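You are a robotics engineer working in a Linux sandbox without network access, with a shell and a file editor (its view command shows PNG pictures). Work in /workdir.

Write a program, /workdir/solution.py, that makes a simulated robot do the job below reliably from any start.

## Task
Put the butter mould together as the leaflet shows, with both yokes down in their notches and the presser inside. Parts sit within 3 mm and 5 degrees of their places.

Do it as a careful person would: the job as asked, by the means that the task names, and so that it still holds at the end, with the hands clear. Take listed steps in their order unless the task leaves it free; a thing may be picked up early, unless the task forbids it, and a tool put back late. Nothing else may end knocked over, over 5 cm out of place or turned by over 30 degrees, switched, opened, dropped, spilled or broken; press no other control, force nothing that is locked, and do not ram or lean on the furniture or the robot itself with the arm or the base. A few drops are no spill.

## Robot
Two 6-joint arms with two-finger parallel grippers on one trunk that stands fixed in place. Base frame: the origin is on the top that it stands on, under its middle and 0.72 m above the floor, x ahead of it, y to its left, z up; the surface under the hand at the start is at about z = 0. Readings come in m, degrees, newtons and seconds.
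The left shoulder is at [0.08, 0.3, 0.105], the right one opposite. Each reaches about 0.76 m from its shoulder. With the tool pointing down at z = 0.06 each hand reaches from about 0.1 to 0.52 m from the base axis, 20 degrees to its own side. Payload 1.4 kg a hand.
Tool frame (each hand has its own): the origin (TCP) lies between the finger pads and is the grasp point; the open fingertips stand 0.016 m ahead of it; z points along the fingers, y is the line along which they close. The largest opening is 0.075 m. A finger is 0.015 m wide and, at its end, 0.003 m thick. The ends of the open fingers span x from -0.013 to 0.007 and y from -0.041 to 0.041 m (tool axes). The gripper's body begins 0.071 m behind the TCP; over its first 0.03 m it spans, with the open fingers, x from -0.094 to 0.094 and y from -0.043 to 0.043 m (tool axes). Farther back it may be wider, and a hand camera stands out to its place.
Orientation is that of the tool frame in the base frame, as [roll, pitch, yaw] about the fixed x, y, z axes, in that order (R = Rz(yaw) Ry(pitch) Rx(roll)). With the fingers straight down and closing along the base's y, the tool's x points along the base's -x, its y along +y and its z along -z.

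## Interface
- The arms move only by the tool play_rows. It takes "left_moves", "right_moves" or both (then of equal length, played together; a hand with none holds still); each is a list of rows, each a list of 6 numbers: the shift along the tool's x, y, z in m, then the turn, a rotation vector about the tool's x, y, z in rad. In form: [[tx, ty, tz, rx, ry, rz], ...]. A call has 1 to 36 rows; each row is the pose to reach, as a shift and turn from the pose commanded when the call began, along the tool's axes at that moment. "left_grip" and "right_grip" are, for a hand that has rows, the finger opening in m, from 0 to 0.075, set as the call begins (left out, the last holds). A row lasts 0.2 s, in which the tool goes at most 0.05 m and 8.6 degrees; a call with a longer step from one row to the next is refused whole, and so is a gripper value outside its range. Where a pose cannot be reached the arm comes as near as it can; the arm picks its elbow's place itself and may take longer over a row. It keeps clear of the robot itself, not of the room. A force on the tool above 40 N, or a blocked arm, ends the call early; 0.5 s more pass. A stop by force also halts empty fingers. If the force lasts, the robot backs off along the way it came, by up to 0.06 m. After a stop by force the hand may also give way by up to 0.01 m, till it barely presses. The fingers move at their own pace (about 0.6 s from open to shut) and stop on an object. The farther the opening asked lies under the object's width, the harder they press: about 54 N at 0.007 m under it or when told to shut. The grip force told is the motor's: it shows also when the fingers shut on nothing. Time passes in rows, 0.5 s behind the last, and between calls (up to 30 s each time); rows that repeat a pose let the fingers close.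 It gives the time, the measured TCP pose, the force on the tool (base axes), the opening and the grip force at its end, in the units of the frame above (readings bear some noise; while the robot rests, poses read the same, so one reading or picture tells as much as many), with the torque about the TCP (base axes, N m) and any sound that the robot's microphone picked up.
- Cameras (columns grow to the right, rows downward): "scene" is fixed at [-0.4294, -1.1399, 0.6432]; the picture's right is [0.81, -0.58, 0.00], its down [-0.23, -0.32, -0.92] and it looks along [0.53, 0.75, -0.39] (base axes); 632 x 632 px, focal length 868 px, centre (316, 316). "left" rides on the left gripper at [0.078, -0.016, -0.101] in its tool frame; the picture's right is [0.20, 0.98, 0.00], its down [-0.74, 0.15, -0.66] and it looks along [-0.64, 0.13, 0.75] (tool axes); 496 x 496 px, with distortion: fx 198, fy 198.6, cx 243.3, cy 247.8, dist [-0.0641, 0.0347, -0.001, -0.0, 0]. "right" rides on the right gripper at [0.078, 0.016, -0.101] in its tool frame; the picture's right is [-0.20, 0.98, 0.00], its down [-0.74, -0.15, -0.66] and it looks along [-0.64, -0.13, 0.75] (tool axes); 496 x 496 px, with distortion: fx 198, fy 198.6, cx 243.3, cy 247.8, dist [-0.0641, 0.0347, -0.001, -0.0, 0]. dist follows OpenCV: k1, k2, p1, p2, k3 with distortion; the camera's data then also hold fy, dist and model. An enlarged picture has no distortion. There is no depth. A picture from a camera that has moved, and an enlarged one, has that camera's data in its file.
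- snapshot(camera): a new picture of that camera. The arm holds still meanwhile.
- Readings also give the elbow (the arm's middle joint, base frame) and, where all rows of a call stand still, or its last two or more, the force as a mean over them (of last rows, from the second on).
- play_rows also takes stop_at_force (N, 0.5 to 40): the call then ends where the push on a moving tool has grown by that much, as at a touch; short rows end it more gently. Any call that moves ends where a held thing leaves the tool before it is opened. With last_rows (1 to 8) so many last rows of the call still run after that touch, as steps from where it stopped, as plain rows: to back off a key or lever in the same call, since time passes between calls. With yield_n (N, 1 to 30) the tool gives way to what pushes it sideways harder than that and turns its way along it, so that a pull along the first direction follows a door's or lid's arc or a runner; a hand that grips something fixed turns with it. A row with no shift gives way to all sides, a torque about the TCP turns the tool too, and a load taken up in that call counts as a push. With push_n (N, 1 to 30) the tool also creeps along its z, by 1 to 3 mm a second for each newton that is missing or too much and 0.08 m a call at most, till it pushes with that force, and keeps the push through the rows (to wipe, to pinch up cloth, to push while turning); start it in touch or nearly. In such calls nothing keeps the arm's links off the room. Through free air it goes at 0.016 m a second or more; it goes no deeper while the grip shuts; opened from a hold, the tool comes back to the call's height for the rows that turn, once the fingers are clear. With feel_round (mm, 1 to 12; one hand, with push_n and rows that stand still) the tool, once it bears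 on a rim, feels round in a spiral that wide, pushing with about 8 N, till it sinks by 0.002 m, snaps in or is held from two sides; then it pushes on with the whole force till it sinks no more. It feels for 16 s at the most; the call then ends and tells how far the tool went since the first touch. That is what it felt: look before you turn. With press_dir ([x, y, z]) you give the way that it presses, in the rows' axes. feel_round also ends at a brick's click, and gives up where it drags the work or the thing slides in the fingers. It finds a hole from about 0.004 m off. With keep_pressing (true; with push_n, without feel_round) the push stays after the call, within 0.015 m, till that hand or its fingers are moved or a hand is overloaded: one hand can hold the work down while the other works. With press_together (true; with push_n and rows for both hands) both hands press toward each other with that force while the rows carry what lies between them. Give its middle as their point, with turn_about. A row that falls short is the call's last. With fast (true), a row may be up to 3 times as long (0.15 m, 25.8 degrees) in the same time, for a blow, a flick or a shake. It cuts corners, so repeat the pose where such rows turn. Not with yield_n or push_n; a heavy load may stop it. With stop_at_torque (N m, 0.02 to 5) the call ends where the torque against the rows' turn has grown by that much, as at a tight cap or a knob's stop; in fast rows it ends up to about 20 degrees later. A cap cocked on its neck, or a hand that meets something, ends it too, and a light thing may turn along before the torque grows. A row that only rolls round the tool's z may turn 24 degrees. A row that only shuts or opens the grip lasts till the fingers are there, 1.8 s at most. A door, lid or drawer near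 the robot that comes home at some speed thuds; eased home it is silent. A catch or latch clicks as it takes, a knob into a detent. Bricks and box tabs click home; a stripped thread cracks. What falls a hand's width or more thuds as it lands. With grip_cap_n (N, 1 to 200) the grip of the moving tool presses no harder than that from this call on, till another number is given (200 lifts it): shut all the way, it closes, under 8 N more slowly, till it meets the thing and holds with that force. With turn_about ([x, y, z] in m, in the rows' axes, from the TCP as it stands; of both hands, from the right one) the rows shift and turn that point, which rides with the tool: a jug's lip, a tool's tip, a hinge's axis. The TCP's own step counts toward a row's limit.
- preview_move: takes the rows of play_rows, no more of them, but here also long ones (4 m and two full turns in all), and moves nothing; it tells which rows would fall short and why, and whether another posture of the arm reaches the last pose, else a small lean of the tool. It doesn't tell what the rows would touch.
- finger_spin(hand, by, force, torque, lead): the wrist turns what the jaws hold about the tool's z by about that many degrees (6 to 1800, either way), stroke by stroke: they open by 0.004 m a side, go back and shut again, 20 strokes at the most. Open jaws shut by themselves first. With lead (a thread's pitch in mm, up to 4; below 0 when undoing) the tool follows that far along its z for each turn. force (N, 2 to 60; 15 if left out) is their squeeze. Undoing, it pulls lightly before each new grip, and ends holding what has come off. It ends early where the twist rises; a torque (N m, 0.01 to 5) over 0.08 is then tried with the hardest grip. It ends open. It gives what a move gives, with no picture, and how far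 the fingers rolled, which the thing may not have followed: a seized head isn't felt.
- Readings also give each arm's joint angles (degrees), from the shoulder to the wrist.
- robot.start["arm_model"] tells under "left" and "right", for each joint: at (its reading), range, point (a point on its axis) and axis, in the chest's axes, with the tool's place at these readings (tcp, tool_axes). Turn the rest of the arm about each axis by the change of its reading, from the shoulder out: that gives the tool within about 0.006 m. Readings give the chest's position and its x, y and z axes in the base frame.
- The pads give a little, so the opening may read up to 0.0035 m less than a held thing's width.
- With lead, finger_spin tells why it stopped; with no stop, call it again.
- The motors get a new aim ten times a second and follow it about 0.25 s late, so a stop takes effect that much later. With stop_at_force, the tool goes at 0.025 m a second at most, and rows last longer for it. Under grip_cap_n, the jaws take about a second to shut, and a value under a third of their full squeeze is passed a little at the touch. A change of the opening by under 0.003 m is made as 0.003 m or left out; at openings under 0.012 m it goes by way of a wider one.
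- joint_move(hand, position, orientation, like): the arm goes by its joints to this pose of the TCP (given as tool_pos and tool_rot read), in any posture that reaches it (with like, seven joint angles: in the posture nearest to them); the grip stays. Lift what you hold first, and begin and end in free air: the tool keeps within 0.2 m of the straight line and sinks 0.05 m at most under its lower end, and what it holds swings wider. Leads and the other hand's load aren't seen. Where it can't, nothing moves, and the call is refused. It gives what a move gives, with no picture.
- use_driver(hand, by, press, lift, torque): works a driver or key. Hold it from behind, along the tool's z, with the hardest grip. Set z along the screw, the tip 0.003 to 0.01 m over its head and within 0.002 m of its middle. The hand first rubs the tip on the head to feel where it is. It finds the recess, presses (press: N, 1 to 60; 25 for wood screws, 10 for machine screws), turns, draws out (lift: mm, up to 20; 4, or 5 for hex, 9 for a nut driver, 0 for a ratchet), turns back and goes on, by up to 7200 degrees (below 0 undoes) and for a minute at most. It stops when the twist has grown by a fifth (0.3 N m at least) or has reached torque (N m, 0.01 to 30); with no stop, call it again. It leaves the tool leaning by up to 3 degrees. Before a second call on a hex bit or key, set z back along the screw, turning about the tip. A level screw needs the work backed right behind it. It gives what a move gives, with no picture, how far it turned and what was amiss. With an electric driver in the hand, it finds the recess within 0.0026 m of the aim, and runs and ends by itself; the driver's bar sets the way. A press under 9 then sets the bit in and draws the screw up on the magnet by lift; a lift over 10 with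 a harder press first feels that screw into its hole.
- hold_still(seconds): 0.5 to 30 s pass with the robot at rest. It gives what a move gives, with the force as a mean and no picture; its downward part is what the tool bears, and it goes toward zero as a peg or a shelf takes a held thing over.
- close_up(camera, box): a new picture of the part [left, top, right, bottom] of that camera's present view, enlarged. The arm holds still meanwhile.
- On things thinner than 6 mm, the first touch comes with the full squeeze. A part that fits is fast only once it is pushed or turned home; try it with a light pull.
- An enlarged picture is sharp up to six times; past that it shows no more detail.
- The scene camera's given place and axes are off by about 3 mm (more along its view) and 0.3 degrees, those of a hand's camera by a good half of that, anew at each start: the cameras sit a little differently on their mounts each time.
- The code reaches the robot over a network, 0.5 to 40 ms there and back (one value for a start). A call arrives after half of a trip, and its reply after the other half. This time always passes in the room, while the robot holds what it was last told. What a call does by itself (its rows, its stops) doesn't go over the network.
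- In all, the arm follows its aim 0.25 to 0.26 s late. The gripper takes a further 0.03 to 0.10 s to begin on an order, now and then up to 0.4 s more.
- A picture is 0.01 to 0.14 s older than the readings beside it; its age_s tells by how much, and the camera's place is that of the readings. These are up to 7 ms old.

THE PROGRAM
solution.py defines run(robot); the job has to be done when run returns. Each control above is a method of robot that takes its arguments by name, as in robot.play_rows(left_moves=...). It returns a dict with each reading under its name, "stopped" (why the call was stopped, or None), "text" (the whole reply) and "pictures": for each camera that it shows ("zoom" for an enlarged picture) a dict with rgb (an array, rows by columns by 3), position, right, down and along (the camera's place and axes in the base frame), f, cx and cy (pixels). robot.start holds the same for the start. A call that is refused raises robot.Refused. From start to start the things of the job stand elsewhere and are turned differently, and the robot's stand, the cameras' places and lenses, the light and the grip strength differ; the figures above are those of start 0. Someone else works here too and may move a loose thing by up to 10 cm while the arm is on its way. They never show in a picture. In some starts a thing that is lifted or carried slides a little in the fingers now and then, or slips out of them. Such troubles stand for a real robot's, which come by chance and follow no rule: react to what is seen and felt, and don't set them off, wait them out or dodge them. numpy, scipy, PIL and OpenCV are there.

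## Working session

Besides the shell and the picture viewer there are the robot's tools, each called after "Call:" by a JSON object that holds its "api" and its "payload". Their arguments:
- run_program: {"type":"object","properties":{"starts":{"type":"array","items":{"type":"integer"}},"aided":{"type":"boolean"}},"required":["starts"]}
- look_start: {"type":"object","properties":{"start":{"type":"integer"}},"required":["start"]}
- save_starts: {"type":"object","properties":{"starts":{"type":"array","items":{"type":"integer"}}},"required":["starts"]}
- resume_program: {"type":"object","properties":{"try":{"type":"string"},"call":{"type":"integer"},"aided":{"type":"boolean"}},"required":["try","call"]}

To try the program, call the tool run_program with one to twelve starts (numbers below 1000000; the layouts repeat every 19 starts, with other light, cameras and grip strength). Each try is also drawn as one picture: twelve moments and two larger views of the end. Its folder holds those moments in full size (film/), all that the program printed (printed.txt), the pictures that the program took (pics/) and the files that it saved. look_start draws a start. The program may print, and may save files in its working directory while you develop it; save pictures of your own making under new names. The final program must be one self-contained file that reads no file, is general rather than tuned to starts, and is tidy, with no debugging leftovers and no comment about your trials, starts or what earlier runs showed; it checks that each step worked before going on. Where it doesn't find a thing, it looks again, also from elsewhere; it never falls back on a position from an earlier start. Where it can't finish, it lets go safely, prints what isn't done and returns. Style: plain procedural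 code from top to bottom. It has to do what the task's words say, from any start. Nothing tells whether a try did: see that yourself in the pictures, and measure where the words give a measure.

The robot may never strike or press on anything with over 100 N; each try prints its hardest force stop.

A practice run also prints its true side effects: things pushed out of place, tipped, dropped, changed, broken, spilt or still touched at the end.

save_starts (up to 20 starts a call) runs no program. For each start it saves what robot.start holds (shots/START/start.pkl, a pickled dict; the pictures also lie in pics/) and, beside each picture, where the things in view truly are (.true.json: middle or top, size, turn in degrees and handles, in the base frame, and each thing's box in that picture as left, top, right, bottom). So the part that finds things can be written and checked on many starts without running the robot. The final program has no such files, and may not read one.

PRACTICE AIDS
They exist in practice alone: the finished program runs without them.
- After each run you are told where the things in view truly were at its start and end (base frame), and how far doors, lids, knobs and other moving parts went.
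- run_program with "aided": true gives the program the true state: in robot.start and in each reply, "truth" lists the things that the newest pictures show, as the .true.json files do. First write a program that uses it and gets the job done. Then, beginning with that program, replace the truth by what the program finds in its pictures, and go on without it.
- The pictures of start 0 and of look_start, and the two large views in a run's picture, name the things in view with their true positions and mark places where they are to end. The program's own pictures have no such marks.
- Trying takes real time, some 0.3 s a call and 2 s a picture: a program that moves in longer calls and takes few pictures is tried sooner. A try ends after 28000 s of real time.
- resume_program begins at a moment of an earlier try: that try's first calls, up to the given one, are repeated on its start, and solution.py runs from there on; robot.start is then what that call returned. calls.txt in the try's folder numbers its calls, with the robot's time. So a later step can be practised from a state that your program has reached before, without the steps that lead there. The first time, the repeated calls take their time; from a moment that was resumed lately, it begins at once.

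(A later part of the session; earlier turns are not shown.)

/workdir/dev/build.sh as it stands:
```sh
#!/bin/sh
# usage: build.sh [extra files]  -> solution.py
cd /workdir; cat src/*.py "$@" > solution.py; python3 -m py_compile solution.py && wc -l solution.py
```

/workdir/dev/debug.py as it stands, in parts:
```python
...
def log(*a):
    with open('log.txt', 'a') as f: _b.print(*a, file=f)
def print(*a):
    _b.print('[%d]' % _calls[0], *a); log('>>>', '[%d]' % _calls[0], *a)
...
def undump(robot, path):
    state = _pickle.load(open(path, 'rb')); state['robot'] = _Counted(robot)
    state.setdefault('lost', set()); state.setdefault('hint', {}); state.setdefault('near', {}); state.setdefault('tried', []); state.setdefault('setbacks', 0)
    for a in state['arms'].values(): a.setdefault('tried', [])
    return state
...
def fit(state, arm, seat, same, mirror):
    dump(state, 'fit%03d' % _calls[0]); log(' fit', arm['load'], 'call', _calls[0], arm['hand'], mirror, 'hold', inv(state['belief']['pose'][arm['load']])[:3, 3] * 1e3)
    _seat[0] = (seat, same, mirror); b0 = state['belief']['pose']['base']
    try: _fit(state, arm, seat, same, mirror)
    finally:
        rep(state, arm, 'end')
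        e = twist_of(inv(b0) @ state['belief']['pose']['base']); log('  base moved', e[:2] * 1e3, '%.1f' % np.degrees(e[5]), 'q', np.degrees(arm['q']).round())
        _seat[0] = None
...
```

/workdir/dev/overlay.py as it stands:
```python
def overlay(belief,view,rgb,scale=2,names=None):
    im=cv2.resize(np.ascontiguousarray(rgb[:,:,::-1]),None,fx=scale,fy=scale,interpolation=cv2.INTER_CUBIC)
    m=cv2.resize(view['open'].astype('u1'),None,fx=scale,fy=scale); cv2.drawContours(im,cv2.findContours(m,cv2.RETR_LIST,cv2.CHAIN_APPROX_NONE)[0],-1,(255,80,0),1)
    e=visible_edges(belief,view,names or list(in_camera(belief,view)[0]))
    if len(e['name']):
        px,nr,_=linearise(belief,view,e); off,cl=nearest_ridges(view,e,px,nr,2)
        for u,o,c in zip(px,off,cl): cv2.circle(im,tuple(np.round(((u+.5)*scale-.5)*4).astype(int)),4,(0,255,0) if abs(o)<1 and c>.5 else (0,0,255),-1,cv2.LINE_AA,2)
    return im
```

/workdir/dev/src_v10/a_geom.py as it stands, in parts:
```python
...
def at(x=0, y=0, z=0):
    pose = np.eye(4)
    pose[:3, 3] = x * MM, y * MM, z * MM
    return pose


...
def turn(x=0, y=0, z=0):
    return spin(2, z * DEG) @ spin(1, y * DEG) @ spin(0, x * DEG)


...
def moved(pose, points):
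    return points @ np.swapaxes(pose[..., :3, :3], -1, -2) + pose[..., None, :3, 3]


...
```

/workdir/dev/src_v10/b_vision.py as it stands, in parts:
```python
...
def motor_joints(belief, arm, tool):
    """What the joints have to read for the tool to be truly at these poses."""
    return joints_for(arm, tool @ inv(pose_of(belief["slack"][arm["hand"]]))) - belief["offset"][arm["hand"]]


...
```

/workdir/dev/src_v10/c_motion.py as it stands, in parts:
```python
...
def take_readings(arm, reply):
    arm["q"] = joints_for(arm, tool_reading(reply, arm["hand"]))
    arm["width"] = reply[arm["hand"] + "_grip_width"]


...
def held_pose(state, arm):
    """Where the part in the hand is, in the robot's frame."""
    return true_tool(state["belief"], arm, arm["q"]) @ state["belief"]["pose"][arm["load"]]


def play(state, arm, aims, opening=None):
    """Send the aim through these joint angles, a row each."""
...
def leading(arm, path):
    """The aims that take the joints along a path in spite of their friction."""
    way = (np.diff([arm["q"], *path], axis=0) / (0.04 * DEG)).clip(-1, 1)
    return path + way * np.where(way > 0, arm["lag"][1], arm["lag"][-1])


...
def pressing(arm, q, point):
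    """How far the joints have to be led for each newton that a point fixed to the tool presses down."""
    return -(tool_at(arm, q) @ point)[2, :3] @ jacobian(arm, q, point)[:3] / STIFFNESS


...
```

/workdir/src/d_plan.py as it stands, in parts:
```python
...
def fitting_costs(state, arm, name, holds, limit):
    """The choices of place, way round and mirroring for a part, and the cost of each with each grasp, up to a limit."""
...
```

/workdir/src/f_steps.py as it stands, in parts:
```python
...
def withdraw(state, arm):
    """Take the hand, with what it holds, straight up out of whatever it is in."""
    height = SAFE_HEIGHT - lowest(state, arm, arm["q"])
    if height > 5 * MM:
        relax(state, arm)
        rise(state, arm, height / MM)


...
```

View /workdir/runs/044_start3016/film.png

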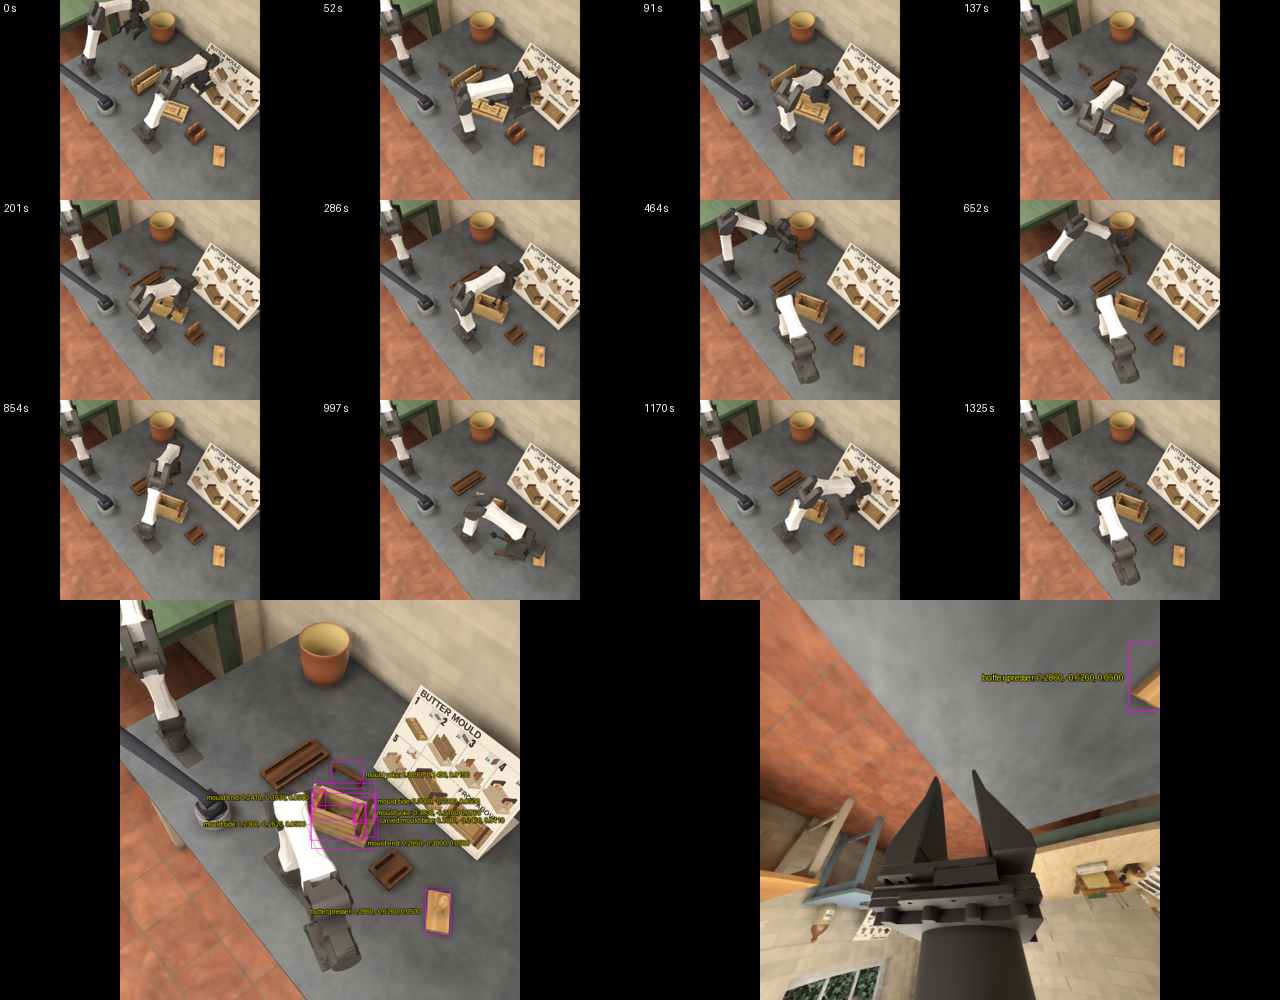

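```bash
cd /workdir; ls runs/044_start3014/pics | sed -n 1,8p; python - <<'E'
import re
for run in ('044_start3014','044_start3016','044_start3015'):
    L=[l.split() for l in open(f'/workdir/runs/{run}/calls.txt')]
    n=0; out=[]
    for i,l in enumerate(L):
        if l[3]=='close_up':
            n+=1
            if i>4 and all(L[i-k][3]=='play_rows' for k in range(1,5)) and any(7.3<float(L[i-k][1])-float(L[i-k-1][1])<8.7 for k in range(3,6)): out.append((n,int(l[0])))
    print(run,out)
E
dev/build.sh dev/debug.py
```

```text
000_left.json
000_left.png
000_right.json
000_right.png
000_scene.json
000_scene.png
009_zoom.json
009_zoom.png
044_start3014 [(62, 199), (67, 215), (77, 257), (82, 274), (92, 312), (97, 328), (107, 366), (111, 378), (122, 418), (127, 434), (132, 453), (137, 478), (147, 507)]
044_start3016 [(56, 165)]
044_start3015 [(70, 211), (80, 248), (96, 293), (107, 332)]
2290 solution.py
```

Call:
{"api": "run_program", "payload": {"starts": [3013,3014,3015,3016], "aided": true}}

```text
start 3013: the program ran to its end; ended at 2298 s after 1039 calls; force stops 0; side effects: bm yoke0 on the floor; picture: runs/045_start3013/film.png
truly, at the start (base frame, m): carved mould base middle [0.429, -0.135, 0.011], turned 175.0 degrees; mould side middle [0.345, 0.168, 0.046], turned 0.0 degrees; mould end middle [0.325, -0.284, 0.046], turned -90.0 degrees; mould yoke middle [0.359, 0.266, 0.019], turned 176.0 degrees; mould side middle [0.345, 0.112, 0.046], turned 0.0 degrees; mould end middle [0.325, -0.336, 0.046], turned -90.0 degrees; mould yoke middle [0.21, -0.036, 0.019], turned 84.0 degrees; butter presser middle [0.243, -0.546, 0.05], turned -10.0 degrees; cream crock middle [0.685, 0.4, 0.075], turned -90.0 degrees; leaflet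 middle [0.678, -0.115, 0.133], turned -93.0 degrees; butter crock middle [0.695, -0.56, 0.045], turned -90.0 degrees
truly, at the end (base frame, m): carved mould base middle [0.434, -0.134, 0.011], turned 175.0 degrees; mould side middle [0.431, -0.17, 0.05], turned 175.0 degrees; mould end middle [0.494, -0.14, 0.05], turned -5.0 degrees; mould yoke middle [0.577, 0.643, -0.713], turned -13.0 degrees; mould side middle [0.438, -0.099, 0.05], turned -5.0 degrees; mould end middle [0.375, -0.129, 0.05], turned -5.0 degrees; mould yoke middle [0.357, -0.128, 0.076], turned 175.0 degrees; butter presser middle [0.243, -0.546, 0.05], turned -10.0 degrees
[213]   !! play_rows stopped in row 6 (left hand): the held thing left the tool; the commanded pose is now the measured one []
[214] Setback: yoke 2 has left the fingers
[267] Setback: yoke 2 is not seen where it should be
[519]   !! play_rows stopped in row 1 (right hand): the held thing left the tool; the commanded pose is now the measured one []
[520] Setback: yoke 2 has left the fingers
[736]   !! play_rows stopped in row 14 (left hand): the held thing left the tool; the commanded pose is now the measured one ['heard: thud, thud, thud, thud']
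[737] Setback: yoke 2 has left the fingers
[787] Setback: yoke 2 is not found
[830] Setback: yoke 2 is not seen where it should be
[875] Setback: yoke 2 is not seen where it should be
[919] Setback: yoke 2 is not seen where it should be
[942] Setback: yoke 2 is not seen where it should be
[965] Setback: yoke 2 is not seen where it should be
[990] Setback: yoke 2 is not seen where it should be
[1038] Setback: yoke 2 is not found
[1039] Not done: yoke 2, presser

start 3014: the program ran to its end; ended at 757 s after 407 calls; force stops 0; side effects: none; picture: runs/045_start3014/film.png
truly, at the start (base frame, m): carved mould base middle [0.386, -0.007, 0.011], turned -29.0 degrees; mould side middle [0.345, 0.268, 0.046], turned 0.0 degrees; mould end middle [0.325, -0.184, 0.046], turned -90.0 degrees; mould yoke middle [0.138, 0.438, 0.019], turned 82.0 degrees; mould side middle [0.345, 0.212, 0.046], turned 0.0 degrees; mould end middle [0.325, -0.236, 0.046], turned -90.0 degrees; mould yoke middle [0.326, 0.374, 0.019], turned -25.0 degrees; butter presser middle [0.303, -0.376, 0.05], turned 55.0 degrees; butter crock middle [0.695, -0.46, 0.045], turned -90.0 degrees; cream crock middle [0.685, 0.5, 0.075], turned -90.0 degrees; leaflet middle [0.675, 0.05, 0.133], turned -95.0 degrees
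truly, at the end (base frame, m): carved mould base middle [0.383, -0.006, 0.011], turned -29.0 degrees; mould side middle [0.4, 0.025, 0.05], turned -29.0 degrees; mould end middle [0.435, -0.036, 0.05], turned -29.0 degrees; mould yoke middle [0.315, 0.031, 0.076], turned -29.0 degrees; mould side middle [0.365, -0.038, 0.05], turned 151.0 degrees; mould end middle [0.33, 0.023, 0.05], turned -29.0 degrees; mould yoke middle [0.451, -0.044, 0.076], turned 151.0 degrees; butter presser middle [0.381, -0.007, 0.072], turned 151.0 degrees
[202] Setback: yoke 2 did not go home
[214] Setback: yoke 2 did not go home
[252] Setback: yoke 2 did not go home
[265] Setback: yoke 2 did not go home
[407] The mould is put together.

start 3015: the program ran to its end; ended at 773 s after 396 calls; force stops 0; side effects: none; picture: runs/045_start3015/film.png
truly, at the start (base frame, m): carved mould base middle [0.317, 0.002, 0.011], turned 126.0 degrees; mould side middle [0.345, 0.268, 0.046], turned 0.0 degrees; mould end middle [0.325, -0.184, 0.046], turned -90.0 degrees; mould yoke middle [0.408, 0.413, 0.019], turned 63.0 degrees; mould side middle [0.345, 0.212, 0.046], turned 0.0 degrees; mould end middle [0.325, -0.236, 0.046], turned -90.0 degrees; mould yoke middle [0.247, 0.159, 0.019], turned 77.0 degrees; butter presser middle [0.389, -0.37, 0.05], turned -35.0 degrees; leaflet middle [0.652, -0.102, 0.133], turned -79.0 degrees; butter crock middle [0.695, -0.46, 0.045], turned -90.0 degrees; cream crock middle [0.685, 0.5, 0.075], turned -90.0 degrees
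truly, at the end (base frame, m): carved mould base middle [0.316, 0.002, 0.011], turned 125.0 degrees; mould side middle [0.286, -0.019, 0.05], turned 125.0 degrees; mould end middle [0.35, -0.047, 0.05], turned -55.0 degrees; mould yoke middle [0.272, 0.066, 0.076], turned -55.0 degrees; mould side middle [0.346, 0.023, 0.05], turned -55.0 degrees; mould end middle [0.282, 0.051, 0.05], turned -55.0 degrees; mould yoke middle [0.361, -0.062, 0.076], turned -55.0 degrees; butter presser middle [0.316, 0.001, 0.072], turned -56.0 degrees
[88]   !! play_rows stopped in row 8 (right hand): the held thing left the tool; the commanded pose is now the measured one []
[89] Setback: side 1 has left the fingers
[216] Setback: yoke 2 did not go home
[230] Setback: yoke 2 did not go home
[303] Setback: yoke 1 did not go home
[319] Setback: yoke 1 did not go home
[396] The mould is put together.

start 3016: the program ran to its end; ended at 527 s after 284 calls; force stops 0; side effects: none; picture: runs/045_start3016/film.png
truly, at the start (base frame, m): carved mould base middle [0.27, -0.248, 0.011], turned -62.0 degrees; mould side middle [0.295, 0.018, 0.046], turned 0.0 degrees; mould end middle [0.275, -0.434, 0.046], turned -90.0 degrees; mould yoke middle [0.464, -0.013, 0.019], turned 41.0 degrees; mould side middle [0.295, -0.038, 0.046], turned 0.0 degrees; mould end middle [0.275, -0.486, 0.046], turned -90.0 degrees; mould yoke middle [0.24, 0.162, 0.019], turned -2.0 degrees; butter presser middle [0.286, -0.626, 0.05], turned 40.0 degrees; leaflet middle [0.576, -0.383, 0.133], turned -90.0 degrees; cream crock middle [0.635, 0.25, 0.075], turned -90.0 degrees
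truly, at the end (base frame, m): carved mould base middle [0.269, -0.247, 0.011], turned -63.0 degrees; mould side middle [0.236, -0.264, 0.05], turned 117.0 degrees; mould end middle [0.296, -0.301, 0.05], turned -63.0 degrees; mould yoke middle [0.233, -0.178, 0.076], turned -63.0 degrees; mould side middle [0.301, -0.231, 0.05], turned -63.0 degrees; mould end middle [0.241, -0.194, 0.05], turned -63.0 degrees; mould yoke middle [0.304, -0.317, 0.076], turned -63.0 degrees; butter presser middle [0.268, -0.249, 0.072], turned 117.0 degrees
[284] The mould is put together.
```

```bash
cd /workdir; for r in 3014 3015; do echo == $r; sed -n '/TAKE yoke/,/TAKE presser/p' runs/045_start$r/log.txt | grep " fit \| hover \| led \| end \|>>>\|base moved\|TAKE\|ERR [a-z]" | sed 's/base:[0-9./]* //' | cut -c1-130 | head -62; done
```

```text
== 3014
TAKE yoke 2 left call 177 [ 0.   0.  44.4] [-0.1  0.  -1. ]
  look 65 c189 left yoke2:68/1.00   ERR yoke2[-5  0  1]
 fit yoke 2 call 191 left (1, 1) hold [ 0.5  1.1 43.8]
  look 66 c193 left end2:34/0.35 yoke2:68/0.91   ERR yoke2[-1  1 -3]
  look 67 c194 scene   ERR yoke2[-2  1 -3]
      hover [ 5.8 -5.2 43.3] [ 0.5 10.8  0. ] F [-0.9, 0.2, -0.9]
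      led [-0.6  4.3  5.4] [-2.6 -0.  -0.3] F [-3.0, 2.8, 2.2]
      led [-0.4  5.9  4.3] [-0.  -0.2 -0.4] F [-2.5, 2.2, 8.0]
      end [-1.5  4.9  6.9] [-0.4  0.1 -0.3] F 
  base moved [ 0.1 -0.3] -0.1 q [-38.  16.  91.  69.   7. -95.]
>>> [202] Setback: yoke 2 did not go home
 fit yoke 2 call 204 left (1, 1) hold [ 0.5  1.2 43.2]
  look 70 c206 left end2:37/0.57 yoke2:69/0.88   ERR yoke2[-1  0 -3]
      hover [ 6.9 -5.8 42.3] [-0.2 10.7  0.1] F [1.3, 1.8, 0.5]
      led [-0.5  4.6  6.1] [-2.3  0.3 -0.2] F [-3.0, 2.6, 3.5]
      led [-0.5  6.2  5. ] [-0.1 -0.  -0.3] F [-3.2, 3.2, 9.2]
      end [-1.8  5.4  7.2] [-0.3  0.3 -0.3] F 
  base moved [ 0.1 -0.2] 0.1 q [-38.  16.  91.  69.   7. -95.]
>>> [214] Setback: yoke 2 did not go home
  look 74 c219 left end2:46/0.50 yoke2:70/0.91   ERR yoke2[ 1  2 -1]
TAKE yoke 2 left call 229 [ 0.   0.  44.4] [ 0.1 -0.  -1. ]
  look 79 c238 left yoke2:67/0.97   ERR yoke2[ 2  1 -2]
 fit yoke 2 call 240 left (1, 1) hold [-2.  -1.  43.3]
  look 80 c242 left end2:36/0.19 yoke2:67/0.97   ERR yoke2[ 3 -1 -2]
  look 81 c243 scene   ERR yoke2[ 2 -1 -1]
      hover [ 5.4 -6.4 43.9] [-0.4 10.8 -0.2] F [-1.1, -0.1, -0.4]
      led [-0.7  4.1  5.4] [-2.1  0.2 -0.2] F [-3.4, 1.5, 2.9]
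      led [-0.5  5.   4.6] [-0.6  0.1 -0.3] F [2.3, -1.1, 12.1]
      end [0.1 4.1 6.6] [-1.1  0.5 -0.1] F 
  base moved [-0.2 -0.3] -0.1 q [-37.  16.  92.  69.   7. -95.]
>>> [252] Setback: yoke 2 did not go home
 fit yoke 2 call 254 left (1, 1) hold [-2.2 -1.2 43.1]
  look 84 c256 left end2:39/0.23 yoke2:66/0.97   ERR yoke2[ 1 -1 -3]
  look 85 c257 scene   ERR yoke2[ 1 -2 -3]
      hover [ 6.6 -6.1 44.6] [-0.6 10.8  0.3] F [-0.3, 1.4, -0.1]
      led [-0.6  3.2  5.9] [-2.4  0.1 -0.3] F [-3.2, 2.2, 3.3]
      led [-0.1  4.5  4.8] [-0.3  0.4 -0.4] F [0.8, -2.7, 11.0]
      end [-1.4  2.9  6.4] [-0.7  0.7 -0.4] F 
  base moved [ 0.1 -0. ] -0.0 q [-37.  16.  91.  69.   8. -95.]
>>> [265] Setback: yoke 2 did not go home
TAKE yoke 2 right call 279 [ 0.   0.  44.5] [-0.3  0.  -1. ]
 fit yoke 2 call 294 right (-1, 1) hold [-2.6 -1.3 44.9]
  look 94 c296 right yoke2:65/0.91   ERR yoke2[ 3  1 -2]
  look 95 c297 scene   ERR yoke2[ 2  1 -2]
      hover [ 5.7 -5.1 44.2] [-0.2 10.6 -0.1] F [1.0, 0.5, -0.4]
      led [-0.2 -0.3  0.4] [-3.4 -0.1  0.3] F [-2.7, -4.3, -0.7]
      led [-1.   2.6 -0.6] [0.5 0.3 0.2] F [-2.9, -3.8, 4.4]
      end [-1.1  0.4 -0.6] [0.8 0.1 0.4] F 
  base moved [-0.1 -0. ] -0.3 q [ 52.  28.  75.  61.  -3. -10.]
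TAKE yoke 1 left call 312 [ 0.   0.  44.4] [ 0.1  0.  -1. ]
  look 103 c322 left yoke1:73/1.00   ERR yoke1[ 0  3 -1]
TAKE yoke 1 right call 337 [ 0.   0.  43.7] [-0.5  0.  -0.8]
 fit yoke 1 call 351 right (1, 1) hold [-1.1 -1.6 45.1]
      hover [ 5.8 -5.2 45.1] [ 0.2 11.2  0.3] F [-1.2, -0.7, -0.1]
      led [-1.8 -1.2  0.7] [-3.6 -0.1  0.7] F [3.5, 1.9, 3.5]
      led [-2.  -0.3 -0.7] [-0.2 -0.1  0.7] F [-2.2, -2.8, 8.5]
  look 113 c361 right yoke1:58/0.81   ERR yoke1[-2  0 -1]
  look 114 c362 scene yoke1:25/0.68   ERR yoke1[-3  0 -1]
      end [-3.1  1.  -1.3] [0.2 0.3 0.6] F 
  base moved [ 0.2 -0.2] 0.1 q [ 30.  28.  78.  47. -16. -29.]
TAKE presser right call 367 [ 0.  0. 75.] [-0.1 -0.4 -0.9]
== 3015
TAKE yoke 2 left call 189 [ 0.  0. 44.] [ 0.  0. -1.]
 fit yoke 2 call 204 left (-1, 1) hold [ 1.3 -0.6 42.8]
  look 68 c206 left yoke2:67/0.59   ERR yoke2[-3  2  0]
  look 70 c209 left yoke2:67/0.59   ERR yoke2[-2  2 -1]
      hover [ 5.8 -5.5 41.3] [ 0.4 11.   0. ] F [0.8, 0.8, -0.2]
      led [0.5 3.2 6.6] [-3.  -0.2 -0.3] F [-3.3, 1.5, 5.1]
      led [1.6 4.  6.4] [-0.7 -0.5 -0.5] F [-0.5, -1.6, 13.5]
      end [-0.9  4.4  6.8] [-1.4  0.1 -0.6] F 
  base moved [-0.9  1. ] -0.2 q [-53.   7. 101.  73.   4.  90.]
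>>> [216] Setback: yoke 2 did not go home
 fit yoke 2 call 218 left (-1, 1) hold [ 0.4 -0.6 43.4]
      hover [ 6.  -6.1 41.1] [ 0.5 11.2  0.1] F 
      led [0.9 2.4 7. ] [-3.2 -0.3  0.2] F [-1.9, 2.7, 4.7]
      led [0.5 4.  6.3] [-0.4 -0.1  0.4] F [-3.1, 2.0, 10.7]
      end [-1.5  5.5  7.4] [-0.5 -0.2  0. ] F 
  base moved [ 0.8 -0.5] -0.0 q [-36.  11.  97.  74.   2. -73.]
>>> [230] Setback: yoke 2 did not go home
  look 78 c235 left yoke2:69/0.90   ERR yoke2[-1  2  0]
TAKE yoke 2 right call 245 [ 0.   0.  44.5] [-0.3  0.  -1. ]
 fit yoke 2 call 258 right (1, 1) hold [ 0.3  1.3 44. ]
  look 84 c260 right yoke2:71/0.80   ERR yoke2[-1  0 -3]
      hover [ 5.2 -6.3 44.8] [-0.3 11.4  0.3] F [0.3, 1.3, 0.7]
      led [-0.1 -1.1 -0.4] [-3.5 -0.3  0.8] F [-2.8, -1.4, 1.5]
      led [ 0.2 -0.5 -1.4] [ 0.1 -0.2  0.6] F [-2.7, -3.2, 5.8]
      end [-1.2  0.5 -0.5] [0.3 0.2 0. ] F 
  base moved [-0.2  0.1] -0.3 q [39. 19. 87. 58.  1.  2.]
TAKE yoke 1 left call 273 [ 0.  0. 44.] [ 0.  0. -1.]
  look 92 c287 left yoke1:67/0.87   ERR yoke1[2 2 0]
 fit yoke 1 call 289 left (-1, 1) hold [-1.1 -0.3 45.4]
  look 93 c291 left end2:16/0.00 yoke1:66/0.77   ERR yoke1[-2  1 -1]
  look 95 c297 left yoke1:64/0.64   ERR yoke1[-1  2 -2]
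      hover [ 4.9 -5.5 40.6] [ 0.2 10.9  0.1] F 
      led [-0.1  3.7  6.3] [-2.7  0.  -0. ] F [-1.7, 2.6, 4.6]
      led [0.3 4.8 5.8] [-0.6 -0.3 -0.1] F [-0.4, -1.6, 12.9]
      end [0.1 4.4 7.1] [-1.3 -0.3 -0.4] F 
  base moved [-0.7  0.3] -0.0 q [-52.   7. 101.  74.   4.  90.]
>>> [303] Setback: yoke 1 did not go home
 fit yoke 1 call 305 left (-1, 1) hold [-1.6 -0.4 45. ]
      hover [ 6.1 -6.5 41.7] [ 0.3 10.8 -0.2] F [1.8, -1.2, 0.6]
      led [0.6 2.6 7.6] [-3.  -0.3  0.2] F [-3.4, 1.3, 4.2]
      led [0.2 4.2 6.7] [-0.   0.1  0.4] F [-4.4, 1.7, 10.3]
      end [-1.8  5.   7.7] [-0.2 -0.4  0.3] F 
  base moved [ 0.8 -0.3] 0.4 q [-37.  11.  97.  74.   2. -74.]
>>> [319] Setback: yoke 1 did not go home
TAKE yoke 1 right call 333 [ 0.   0.  44.2] [-0.4  0.  -0.9]
 fit yoke 1 call 345 right (-1, 1) hold [-1.5  1.1 46.1]
      hover [ 6.  -5.6 42.2] [ 0.1 10.9 -0.3] F 
      led [ 0.4 -1.1 -0.4] [-3.6 -0.4  0.1] F [1.5, 2.8, 4.0]
      led [ 1.1  1.5 -2.1] [ 0.4 -0.   0. ] F [-1.5, -4.1, 5.1]
      end [ 0.2 -0.1  0.7] [ 0.2 -0.1  0.4] F 
  base moved [-0.2 -0. ] -0.3 q [62. 22. 83. 53. 10. 24.]
TAKE presser right call 361 [ 0.  0. 75.] [ 0.   0.3 -1. ]
```

```bash
cd /workdir; cat > dev/x_yoke3.py <<'E'


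# ===== yoke trace from a saved moment (practice only) =====
_V = eval(open('/workdir/dev/yokeways').read())
def true_yoke(state, arm, seat):
    T = state['robot'].truth; b = [t for t in T if 'base' in t['name']][0]
    here = held_pose(state, arm)[:3, 3]
    y = min([t for t in T if 'yoke' in t['name']], key=lambda t: norm(np.array(t['centre']) - here))
    B = at(b['centre'][0] * 1e3, b['centre'][1] * 1e3, 0) @ turn(z=b['yaw'])
    if B[:3, 0] @ state['belief']['pose']['base'][:3, 0] < 0: B = B @ turn(z=180)
    c = moved(inv(B @ seat @ at(z=19)), np.array([y['centre']]))[0] * 1e3
    return 'true', c, 'tilt', y['tilt']
def run(robot):
    global lead_along
    state = undump(robot, _V['state'])
    for a in state['arms'].values(): take_readings(a, robot.start) if a['hand'] + '_tool_pos' in robot.start else None
    arm = [a for a in state['arms'].values() if a['load']][0]; name = arm['load']
    choices, costs = fitting_costs(state, arm, name, inv(state["belief"]["pose"][name])[None], 15)
    order = [i for i in np.argsort(costs[:, 0]) if np.isfinite(costs[i, 0])]
    seat, same, mirror = choices[order[0]]
    plain = lead_along
    def traced(state, arm, poses, forces):
        if len(poses) < 20: return plain(state, arm, poses, forces)
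        held = state["belief"]["pose"][arm["load"]]
        path = motor_joints(state["belief"], arm, poses @ inv(held))
        aims = leading(arm, path + np.array([force * pressing(arm, q, held) for q, force in zip(path, forces)]))
        i = 0
        for j in _V['stops']:
            play(state, arm, aims[i:j]); i = j
            S = inv(state['belief']['pose']['base'] @ seat @ at(z=19))
            want = (S @ poses[j - 1] @ at(z=19))[:3, 3] * 1e3; P = S @ held_pose(state, arm) @ at(z=19)
            log('ROW', j, 'want', want[1:], 'read', P[:3, 3] * 1e3, 'tilt %.0f' % np.degrees(np.arccos(P[2, 2])), *true_yoke(state, arm, seat), 'dq', np.degrees(path[j - 1] - arm['q']), 'F', state['robot'].reply.get(arm['hand'] + '_wrist_force', ''))
        log('PATH', np.degrees(path[[14, 20, 26, 36, 43]]).round(1).tolist())
        log('LAG', np.degrees(arm['lag'][1]), np.degrees(arm['lag'][-1]))
    lead_along = traced
    for k in range(_V['n']):
        try: fit(state, arm, seat, same, mirror); res = 'ok'
        except Setback as s: res = str(s)
        log('TRIAL', res); withdraw(state, arm)
E
cp dev/yokeways dev/yokeways.old
echo "{'n':1,'state':'/workdir/runs/045_start3014/fit191.pkl','stops':[10,15,21,24,27,30,33,36,38]}" > dev/yokeways; sed -i 's/path\[\[14, 20, 26, 36, 43\]\]/path[[9, 14, 20, 30, 37]]/' dev/x_yoke3.py; dev/build.sh dev/debug.py dev/x_yoke3.py; ls runs/045_start3014/fit*; grep -n '"yoke"\|"side"' src/a_geom.py | head
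```

```text
2329 solution.py
runs/045_start3014/fit034.pkl
runs/045_start3014/fit088.pkl
runs/045_start3014/fit117.pkl
runs/045_start3014/fit148.pkl
runs/045_start3014/fit191.pkl
runs/045_start3014/fit204.pkl
runs/045_start3014/fit240.pkl
runs/045_start3014/fit254.pkl
runs/045_start3014/fit294.pkl
runs/045_start3014/fit351.pkl
runs/045_start3014/fit383.pkl
213:    "side": make_shape((0.39, -0.08, 0.60), [block(184, 12, 75)],
217:    "yoke": make_shape((-0.28, -0.75, 0.62), [block(109, 14, 38)], [block(85, 14, 22)]),
238:    "side": [turn(z=a) @ at(0, 36, 12) for a in (0, 180)],
240:    "yoke": [turn(z=a) @ at(0, 78, 57) for a in (90, 270)],
244:SAME = {"side": [turn()], "end": [turn(), turn(z=180)], "yoke": [turn(), turn(z=180)],
247:ALIKE = {"side": [turn(z=180), turn(x=180), turn(y=180)], "end": [turn(y=90)], "yoke": [turn(x=180)], "presser": []}
272:LYING = {"side": [FLAT], "end": [FLAT + ON_END], "yoke": [ON_END, [*FLAT, turn(x=180)]], "presser": [ON_KNOB]}
```

Call:
{"api": "resume_program", "payload": {"try": "045_start3014", "call": 191, "aided": true}}

```text
start 3014: the program ran to its end; ended at 387 s after 20 calls; force stops 0; side effects: bm yoke0 is still touched; picture: runs/046_start3014/film.png
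truly, at the start (base frame, m): carved mould base middle [0.386, -0.007, 0.011], turned -29.0 degrees; mould side middle [0.345, 0.268, 0.046], turned 0.0 degrees; mould end middle [0.325, -0.184, 0.046], turned -90.0 degrees; mould yoke middle [0.138, 0.438, 0.019], turned 82.0 degrees; mould side middle [0.345, 0.212, 0.046], turned 0.0 degrees; mould end middle [0.325, -0.236, 0.046], turned -90.0 degrees; mould yoke middle [0.326, 0.374, 0.019], turned -25.0 degrees; butter presser middle [0.303, -0.376, 0.05], turned 55.0 degrees; butter crock middle [0.695, -0.46, 0.045], turned -90.0 degrees; cream crock middle [0.685, 0.5, 0.075], turned -90.0 degrees; leaflet middle [0.675, 0.05, 0.133], turned -95.0 degrees
truly, at the end (base frame, m): carved mould base middle [0.383, -0.007, 0.011], turned -29.0 degrees; mould side middle [0.4, 0.025, 0.05], turned -29.0 degrees; mould end middle [0.435, -0.036, 0.05], turned -29.0 degrees; mould yoke middle [0.311, 0.034, 0.127], turned 150.0 degrees; mould side middle [0.365, -0.038, 0.05], turned 150.0 degrees; mould end middle [0.33, 0.023, 0.05], turned -29.0 degrees; mould yoke middle [0.326, 0.374, 0.019], turned -25.0 degrees; butter presser middle [0.303, -0.376, 0.05], turned 55.0 degrees; leaflet middle [0.675, 0.05, 0.133], turned -95.0 degrees
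```

```bash
cd /workdir; grep "ROW\|PATH\|LAG\|TRIAL\| end " runs/046_start3014/log.txt | cut -c1-200; sed -n 208,222p src/a_geom.py
```

```text
ROW 10 want [-6.  29.8] read [ 4.5 -6.4 26.2] tilt 11 true [ 6.8 -5.6 28. ] tilt 11 dq [-0.3 -0.4 -0.1  0.1  0.2 -0.2] F [3.4, -1.6, 0.5]
ROW 15 want [-6. 18.] read [-2.3 -6.4 18.2] tilt 0 true [ 0.1 -5.9 21. ] tilt 1 dq [-0.1 -0.1  0.1  0.1 -0.5 -0.3] F [-3.6, 3.5, -1.0]
ROW 21 want [-5.1  6.1] read [0.1 4.1 7.5] tilt 17 true [ 1.8  5.3 10. ] tilt 17 dq [-0.   0.7 -0.  -2.1 -0.4  0. ] F [2.0, -1.6, 5.4]
ROW 24 want [-1.2  4.9] read [-0.2  3.9  7.5] tilt 17 true [ 1.8  5.3 10. ] tilt 18 dq [ 0.1  0.7  0.1 -1.3 -0.1  0. ] F [2.1, -0.1, 5.8]
ROW 27 want [2.7 3.7] read [-0.1  4.1  7.5] tilt 18 true [ 1.8  5.3 10. ] tilt 19 dq [-0.   0.7  0.1 -0.4 -0.1 -0.1] F [1.6, -0.9, 4.3]
ROW 30 want [6.6 2.5] read [-0.2  4.1  7.6] tilt 19 true [ 1.8  5.3 10. ] tilt 19 dq [-0.1  0.5  0.3  0.2 -0.1 -0.2] F [2.6, -1.8, 4.2]
ROW 33 want [7.3 2.2] read [0.8 3.9 6.5] tilt 15 true [ 1.8  5.3 10. ] tilt 15 dq [-0.1  0.4  0.3  0.3  0.3 -0.2] F [-3.0, 1.7, 2.7]
ROW 36 want [6.3 2.2] read [0.6 4.5 5.9] tilt 8 true [1.8 5.3 9. ] tilt 8 dq [ 0.1  0.7 -0.   0.4  0.4 -0.2] F [-2.7, 2.0, 2.8]
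ROW 38 want [5.7 2. ] read [0.7 4.8 5.5] tilt 3 true [1.3 6.2 8. ] tilt 3 dq [ 0.   0.6  0.   0.1  0.3 -0. ] F [-4.1, 2.3, 3.7]
PATH [[-31.7, 18.1, 86.8, 72.6, 18.0, -89.5], [-37.6, 18.6, 85.1, 73.3, 6.9, -95.3], [-38.7, 1.6, 111.2, 46.3, 4.3, -95.9], [-39.1, -1.1, 114.8, 45.3, 4.2, -96.3], [-37.7, 14.1, 94.7, 66.2, 6.6, -95.4
LAG [0.2 0.8 1.1 0.6 0.8 0.6] [0.3 1.4 1.1 1.  0.8 0.6]
      end [-0.2  5.   6.5] [-0.2  0.2 -0.1] F 
TRIAL yoke 2 did not go home

SHAPES = {
    "base": make_shape((0.41, -0.10, 0.56), [block(204, 108, 22)],
                       [[span(0, 184.8), span(36 * s, 12.8), [12, 22]] for s in BOTH]
                       + [[span(60 * s, 10.8), span(0, 72), [12, 22]] for s in BOTH]),
    "side": make_shape((0.39, -0.08, 0.60), [block(184, 12, 75)],
                       [[span(60 * s, 11), [-6, -2], [0, 75]] for s in BOTH]
                       + [[span(78 * s, 15), span(0, 12), [67, 75]] for s in BOTH]),
    "end": make_shape((0.04, -0.39, 0.94), [block(66.8, 10, 75)]),
    "yoke": make_shape((-0.28, -0.75, 0.62), [block(109, 14, 38)], [block(85, 14, 22)]),
    "presser": make_shape((0.25, -0.09, 0.68), [block(108, 58, 14)], rounds=[(9, 14, 74), (14, 76, 92)]),
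    "side rack": make_shape((-0.36, -0.85, 0.64), [block(212, 86, 18)],
                            [[span(0, 185), span(28 * s, 13), [8, 18]] for s in BOTH]),
    "end rack": make_shape((-0.36, -0.85, 0.66), [block(95, 80, 18)],
                           [[span(0, 68), span(26 * s, 11), [8, 18]] for s in BOTH]),
```

```bash
cd /workdir; cat dev/x_yoketest.py; cat dev/tr.sh; cat > dev/yokeways <<'E'
(lambda head, pre: {'n': 6, 'seed': 3, 'choices': 2, 'state': '/workdir/runs/045_start3014/fit191.pkl', 'sd': [.6, 1.5, 2.0, .6], 'ways': {
 'pre18': pre(-18, -14) + [(0, -14, 6, -18, 0, 0, 2, 6), (0, 2, 2, -18, 0, 0, 2, 10), (0, 5, 1.5, -2, 0, 0, 3, 12)],
 'slow18': head + [(0, -14, 16, -18, 0, 0, 0, 14), (0, -14, 6, -18, 0, 0, 2, 6), (0, 2, 2, -18, 0, 0, 2, 10), (0, 5, 1.5, -2, 0, 0, 3, 12)],
 'pre13': pre(-13, -12) + [(0, -12, 6, -13, 0, 0, 2, 6), (0, 4, 2, -13, 0, 0, 2, 10), (0, 5, 1.5, -2, 0, 0, 3, 9)],
}})([(6, -6, 43, 0, 11, 0, 0, 0), (6, -6, 22, 0, 11, 0, 0, 6), (-2.5, -6, 22, 0, 11, 0, 0, 4), (-1.5, -6, 18, 0, 0, 0, 0, 5)],
    lambda a, y: [(6, y, 43, a, 11, 0, 0, 0), (6, y, 22, a, 11, 0, 0, 6), (-2.5, y, 22, a, 11, 0, 0, 4), (-1.5, y, 18, a, 0, 0, 0, 5)])
E
dev/build.sh dev/debug.py dev/x_yoke2.py
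```

```text
# ===== yoke way trials (practice only) =====
_V = eval(open('/workdir/dev/yokeways').read())
_deliver = deliver; _done = {}
_point, _mirrors, _ = WAYS['yoke']
_LAST = list(_V['ways'].values())[-1]
WAYS['yoke'] = (_point, _mirrors, _LAST)
def deliver(state, arm):
    global way_of
    name = arm['load']
    if kind_of(name) != 'yoke': return _deliver(state, arm)
    w0 = way_of; rng = np.random.default_rng(int(abs(arm['q'][0]) * 1e4))
    for k in range(_done.get(name, 0), _V['n']):
        choices, costs = fitting_costs(state, arm, name, inv(state["belief"]["pose"][name])[None], 15)
        order = [i for i in np.argsort(costs[:, 0]) if np.isfinite(costs[i, 0])][:2]
        if not order: return _deliver(state, arm)
        _done[name] = k + 1
        e = rng.normal(size=4) * _V['sd']; err = at(*e[:3]) @ turn(z=e[3]); ch = choices[order[k % len(order)]]
        for key, steps in _V['ways'].items():
            WAYS['yoke'] = (_point, _mirrors, steps)
            way_of = lambda kind, mirror, every=False: (lambda p, f: (err @ p, f))(*w0(kind, mirror, every))
            b0 = state['belief']['pose']['base']; h0 = state['belief']['pose'][name]
            try: fit(state, arm, *ch); res = 'ok'
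            except Setback as s: res = str(s)
            finally: way_of = w0; WAYS['yoke'] = (_point, _mirrors, _LAST)
            if not arm['load']: return
            sh, le = seat_error(inv(state["belief"]["pose"]["base"]) @ held_pose(state, arm), ch[0] @ ch[1])
            log('TRIAL', key, ch[2][0], e.round(1), 'base %.1f' % (norm((b0 - state['belief']['pose']['base'])[:2, 3]) * 1e3), (ch[1][:3, :3] @ sh).round(), res)
            withdraw(state, arm)
    return _deliver(state, arm)
_go_on3 = go_on
def go_on(state):
    return True if state['surveyed'] and missing(state) == ['presser'] and not state['lost'] else _go_on3(state)
#!/bin/sh
cd /workdir
for d in runs/$1_*; do echo $d; grep -h TRIAL $d/log.txt | grep -v " ok" | sed 's/TRIAL //' | tr -s ' '; done
cat runs/$1_*/log.txt | grep TRIAL | awk '{n[$2]++; if($NF=="ok")k[$2]++; for(i=1;i<NF;i++) if($i=="base"){b[$2]+=$(i+1); if($(i+1)>m[$2])m[$2]=$(i+1)}} END{for(x in n)print x,k[x]"/"n[x],"base mean",b[x]/n[x],"max",m[x]}'
2316 solution.py
```

Call:
{"api": "resume_program", "payload": {"try": "045_start3014", "call": 191, "aided": true}}

```text
start 3014: the program ran to its end; ended at 799 s after 238 calls; force stops 0; side effects: bm yoke0 is still touched; picture: runs/047_start3014/film.png
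truly, at the start (base frame, m): carved mould base middle [0.386, -0.007, 0.011], turned -29.0 degrees; mould side middle [0.345, 0.268, 0.046], turned 0.0 degrees; mould end middle [0.325, -0.184, 0.046], turned -90.0 degrees; mould yoke middle [0.138, 0.438, 0.019], turned 82.0 degrees; mould side middle [0.345, 0.212, 0.046], turned 0.0 degrees; mould end middle [0.325, -0.236, 0.046], turned -90.0 degrees; mould yoke middle [0.326, 0.374, 0.019], turned -25.0 degrees; butter presser middle [0.303, -0.376, 0.05], turned 55.0 degrees; butter crock middle [0.695, -0.46, 0.045], turned -90.0 degrees; cream crock middle [0.685, 0.5, 0.075], turned -90.0 degrees; leaflet middle [0.675, 0.05, 0.133], turned -95.0 degrees
truly, at the end (base frame, m): carved mould base middle [0.375, 0.0, 0.011], turned -30.0 degrees; mould side middle [0.392, 0.032, 0.05], turned -30.0 degrees; mould end middle [0.427, -0.029, 0.05], turned -30.0 degrees; mould yoke middle [0.306, 0.04, 0.122], turned 150.0 degrees; mould side middle [0.356, -0.031, 0.05], turned 150.0 degrees; mould end middle [0.323, 0.031, 0.05], turned -30.0 degrees; mould yoke middle [0.326, 0.374, 0.019], turned -25.0 degrees; butter presser middle [0.303, -0.376, 0.05], turned 55.0 degrees; leaflet middle [0.675, 0.05, 0.133], turned -95.0 degrees
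```

```bash
cd /workdir; grep "TRIAL" runs/047_start3014/log.txt | cut -c1-140
```

```text
TRIAL pre18 (1, 1) [ 1.2 -3.8  0.8 -0.3] base 0.1 [ 0.5  0.  -1.8] ok
TRIAL slow18 (1, 1) [ 1.2 -3.8  0.8 -0.3] base 0.1 [ 0.3 -0.8  0. ] ok
TRIAL pre13 (1, 1) [ 1.2 -3.8  0.8 -0.3] base 0.2 [ 0.2 -0.6  0.5] ok
TRIAL pre18 (1, 1) [-0.3 -0.3 -4.  -0.1] base 0.2 [-1.2 -0.7  0.7] ok
TRIAL slow18 (1, 1) [-0.3 -0.3 -4.  -0.1] base 0.3 [-0.8 -0.7  0.7] ok
TRIAL pre13 (1, 1) [-0.3 -0.3 -4.  -0.1] base 0.4 [-0.7 -0.7  1.3] ok
TRIAL pre18 (1, 1) [-0.5  5.   0.5 -0.2] base 1.6 [-0.7 -0.2  1.3] ok
TRIAL slow18 (1, 1) [-0.5  5.   0.5 -0.2] base 2.0 [-1.1  0.2  1.2] ok
TRIAL pre13 (1, 1) [-0.5  5.   0.5 -0.2] base 3.6 [-0.8 -0.1  1.3] ok
TRIAL pre18 (1, 1) [-0.2 -1.  -2.1 -0.2] base 0.1 [-1.4 -0.4  1.7] ok
TRIAL slow18 (1, 1) [-0.2 -1.  -2.1 -0.2] base 0.2 [-1.3 -0.5  1.8] ok
TRIAL pre13 (1, 1) [-0.2 -1.  -2.1 -0.2] base 0.1 [-0.6 -0.7  1.7] ok
TRIAL pre18 (1, 1) [ 0.3 -0.4  1.9 -0.1] base 0.6 [-1.  -0.2  1.6] ok
TRIAL slow18 (1, 1) [ 0.3 -0.4  1.9 -0.1] base 0.3 [-0.5 -0.3  1.8] ok
TRIAL pre13 (1, 1) [ 0.3 -0.4  1.9 -0.1] base 0.2 [-1.   0.   1.7] ok
TRIAL pre18 (1, 1) [ 0.   2.3  1.1 -0.3] base 1.5 [-0.7 -0.5  1.4] ok
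TRIAL slow18 (1, 1) [ 0.   2.3  1.1 -0.3] base 0.7 [-1.  -0.2  1.4] ok
TRIAL pre13 (1, 1) [ 0.   2.3  1.1 -0.3] base 0.4 [-0.3 -0.5  1.4] ok
```

```bash
cd /workdir; sed -n '/TAKE yoke 2/,$p' runs/045_start3013/log.txt | grep "TAKE\|STAND\|>>>\|FOUND\|NUDGE\| fit " | cut -c1-120 | head -90
```

```text
TAKE yoke 2 left call 196 [ 0.   0.  42.8] [-0.6  0.  -0.8]
STAND yoke 2 call 211
>>> [213]   !! play_rows stopped in row 6 (left hand): the held thing left the tool; the commanded pose is now the measu
>>> [214] Setback: yoke 2 has left the fingers
   FOUND yoke 2 [394.5  19.8  19. ] up [  0.   0. -10.] 2.6s
TAKE yoke 2 left call 225 [-30.6   0.   19.1] [0.6 0.  0.8]
STAND yoke 2 call 236
TAKE yoke 2 right call 249 [ 0.   0.  42.8] [ 0.6 -0.  -0.8]
>>> [267] Setback: yoke 2 is not seen where it should be
STAND yoke 2 call 269
TAKE yoke 2 left call 286 [ 0.   0.  42.8] [ 0.6 -0.  -0.8]
STAND yoke 2 call 298
TAKE yoke 2 right call 310 [ 0.   0.  42.8] [ 0.6  0.  -0.8]
STAND yoke 2 call 329
TAKE yoke 2 right call 343 [ 0.   0.  42.8] [ 0.6 -0.  -0.8]
STAND yoke 2 call 357
TAKE yoke 2 right call 370 [ 0.   0.  43.7] [ 0.5 -0.  -0.8]
STAND yoke 2 call 382
TAKE yoke 2 left call 401 [ 0.   0.  42.8] [ 0.6 -0.  -0.8]
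STAND yoke 2 call 413
TAKE yoke 2 left call 425 [ 0.   0.  43.7] [ 0.5 -0.  -0.8]
STAND yoke 2 call 438
TAKE yoke 2 left call 450 [ 0.   0.  43.7] [ 0.5 -0.  -0.8]
STAND yoke 2 call 462
TAKE yoke 2 left call 474 [ 0.   0.  42.8] [ 0.6 -0.  -0.8]
STAND yoke 2 call 485
TAKE yoke 2 right call 497 [ 0.   0.  42.8] [ 0.6 -0.  -0.8]
STAND yoke 2 call 516
>>> [519]   !! play_rows stopped in row 1 (right hand): the held thing left the tool; the commanded pose is now the meas
>>> [520] Setback: yoke 2 has left the fingers
   FOUND yoke 2 [469.   43.6  26. ] up [-1.4 -0.1  9.9] 2.4s
   FOUND yoke 2 [448.   54.4  54.5] up [10.  0.  0.] 2.6s
TAKE yoke 2 right call 543 [ 0.   0.  42.8] [-0.6  0.  -0.8]
STAND yoke 2 call 557
TAKE yoke 2 left call 569 [ 0.   0.  42.8] [-0.6  0.  -0.8]
STAND yoke 2 call 587
TAKE yoke 2 right call 601 [ 0.   0.  42.8] [-0.6  0.  -0.8]
STAND yoke 2 call 614
TAKE yoke 2 right call 629 [ 0.   0.  43.7] [-0.5  0.  -0.8]
STAND yoke 2 call 644
TAKE yoke 2 right call 656 [ 0.   0.  42.8] [-0.6  0.  -0.8]
STAND yoke 2 call 671
TAKE yoke 2 left call 683 [ 0.   0.  42.8] [-0.6  0.  -0.8]
STAND yoke 2 call 703
TAKE yoke 2 left call 716 [ 0.   0.  43.7] [-0.5  0.  -0.8]
STAND yoke 2 call 734
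>>> [736]   !! play_rows stopped in row 14 (left hand): the held thing left the tool; the commanded pose is now the meas
>>> [737] Setback: yoke 2 has left the fingers
   FOUND yoke 2 [364.9 598.5  16.6] up [-0.7  9.5  3.2] 2.1s
>>> [787] Setback: yoke 2 is not found
TAKE yoke 2 left call 826 [-28.6  11.9  30. ] [ 0.6 -0.8 -0. ]
>>> [830] Setback: yoke 2 is not seen where it should be
TAKE yoke 2 left call 871 [-0.6 11.9 30. ] [ 0.6 -0.8 -0. ]
>>> [875] Setback: yoke 2 is not seen where it should be
TAKE yoke 2 left call 915 [-27.1  12.3  30. ] [ 0.5 -0.9 -0. ]
>>> [919] Setback: yoke 2 is not seen where it should be
TAKE yoke 2 left call 938 [ 0.9 12.3 30. ] [ 0.5 -0.9 -0. ]
>>> [942] Setback: yoke 2 is not seen where it should be
TAKE yoke 2 left call 961 [-18.9  12.4  30. ] [ 0.5 -0.9 -0. ]
>>> [965] Setback: yoke 2 is not seen where it should be
TAKE yoke 2 left call 986 [-28.6  11.9  30. ] [ 0.6 -0.8 -0. ]
>>> [990] Setback: yoke 2 is not seen where it should be
>>> [1038] Setback: yoke 2 is not found
>>> [1039] Not done: yoke 2, presser
```

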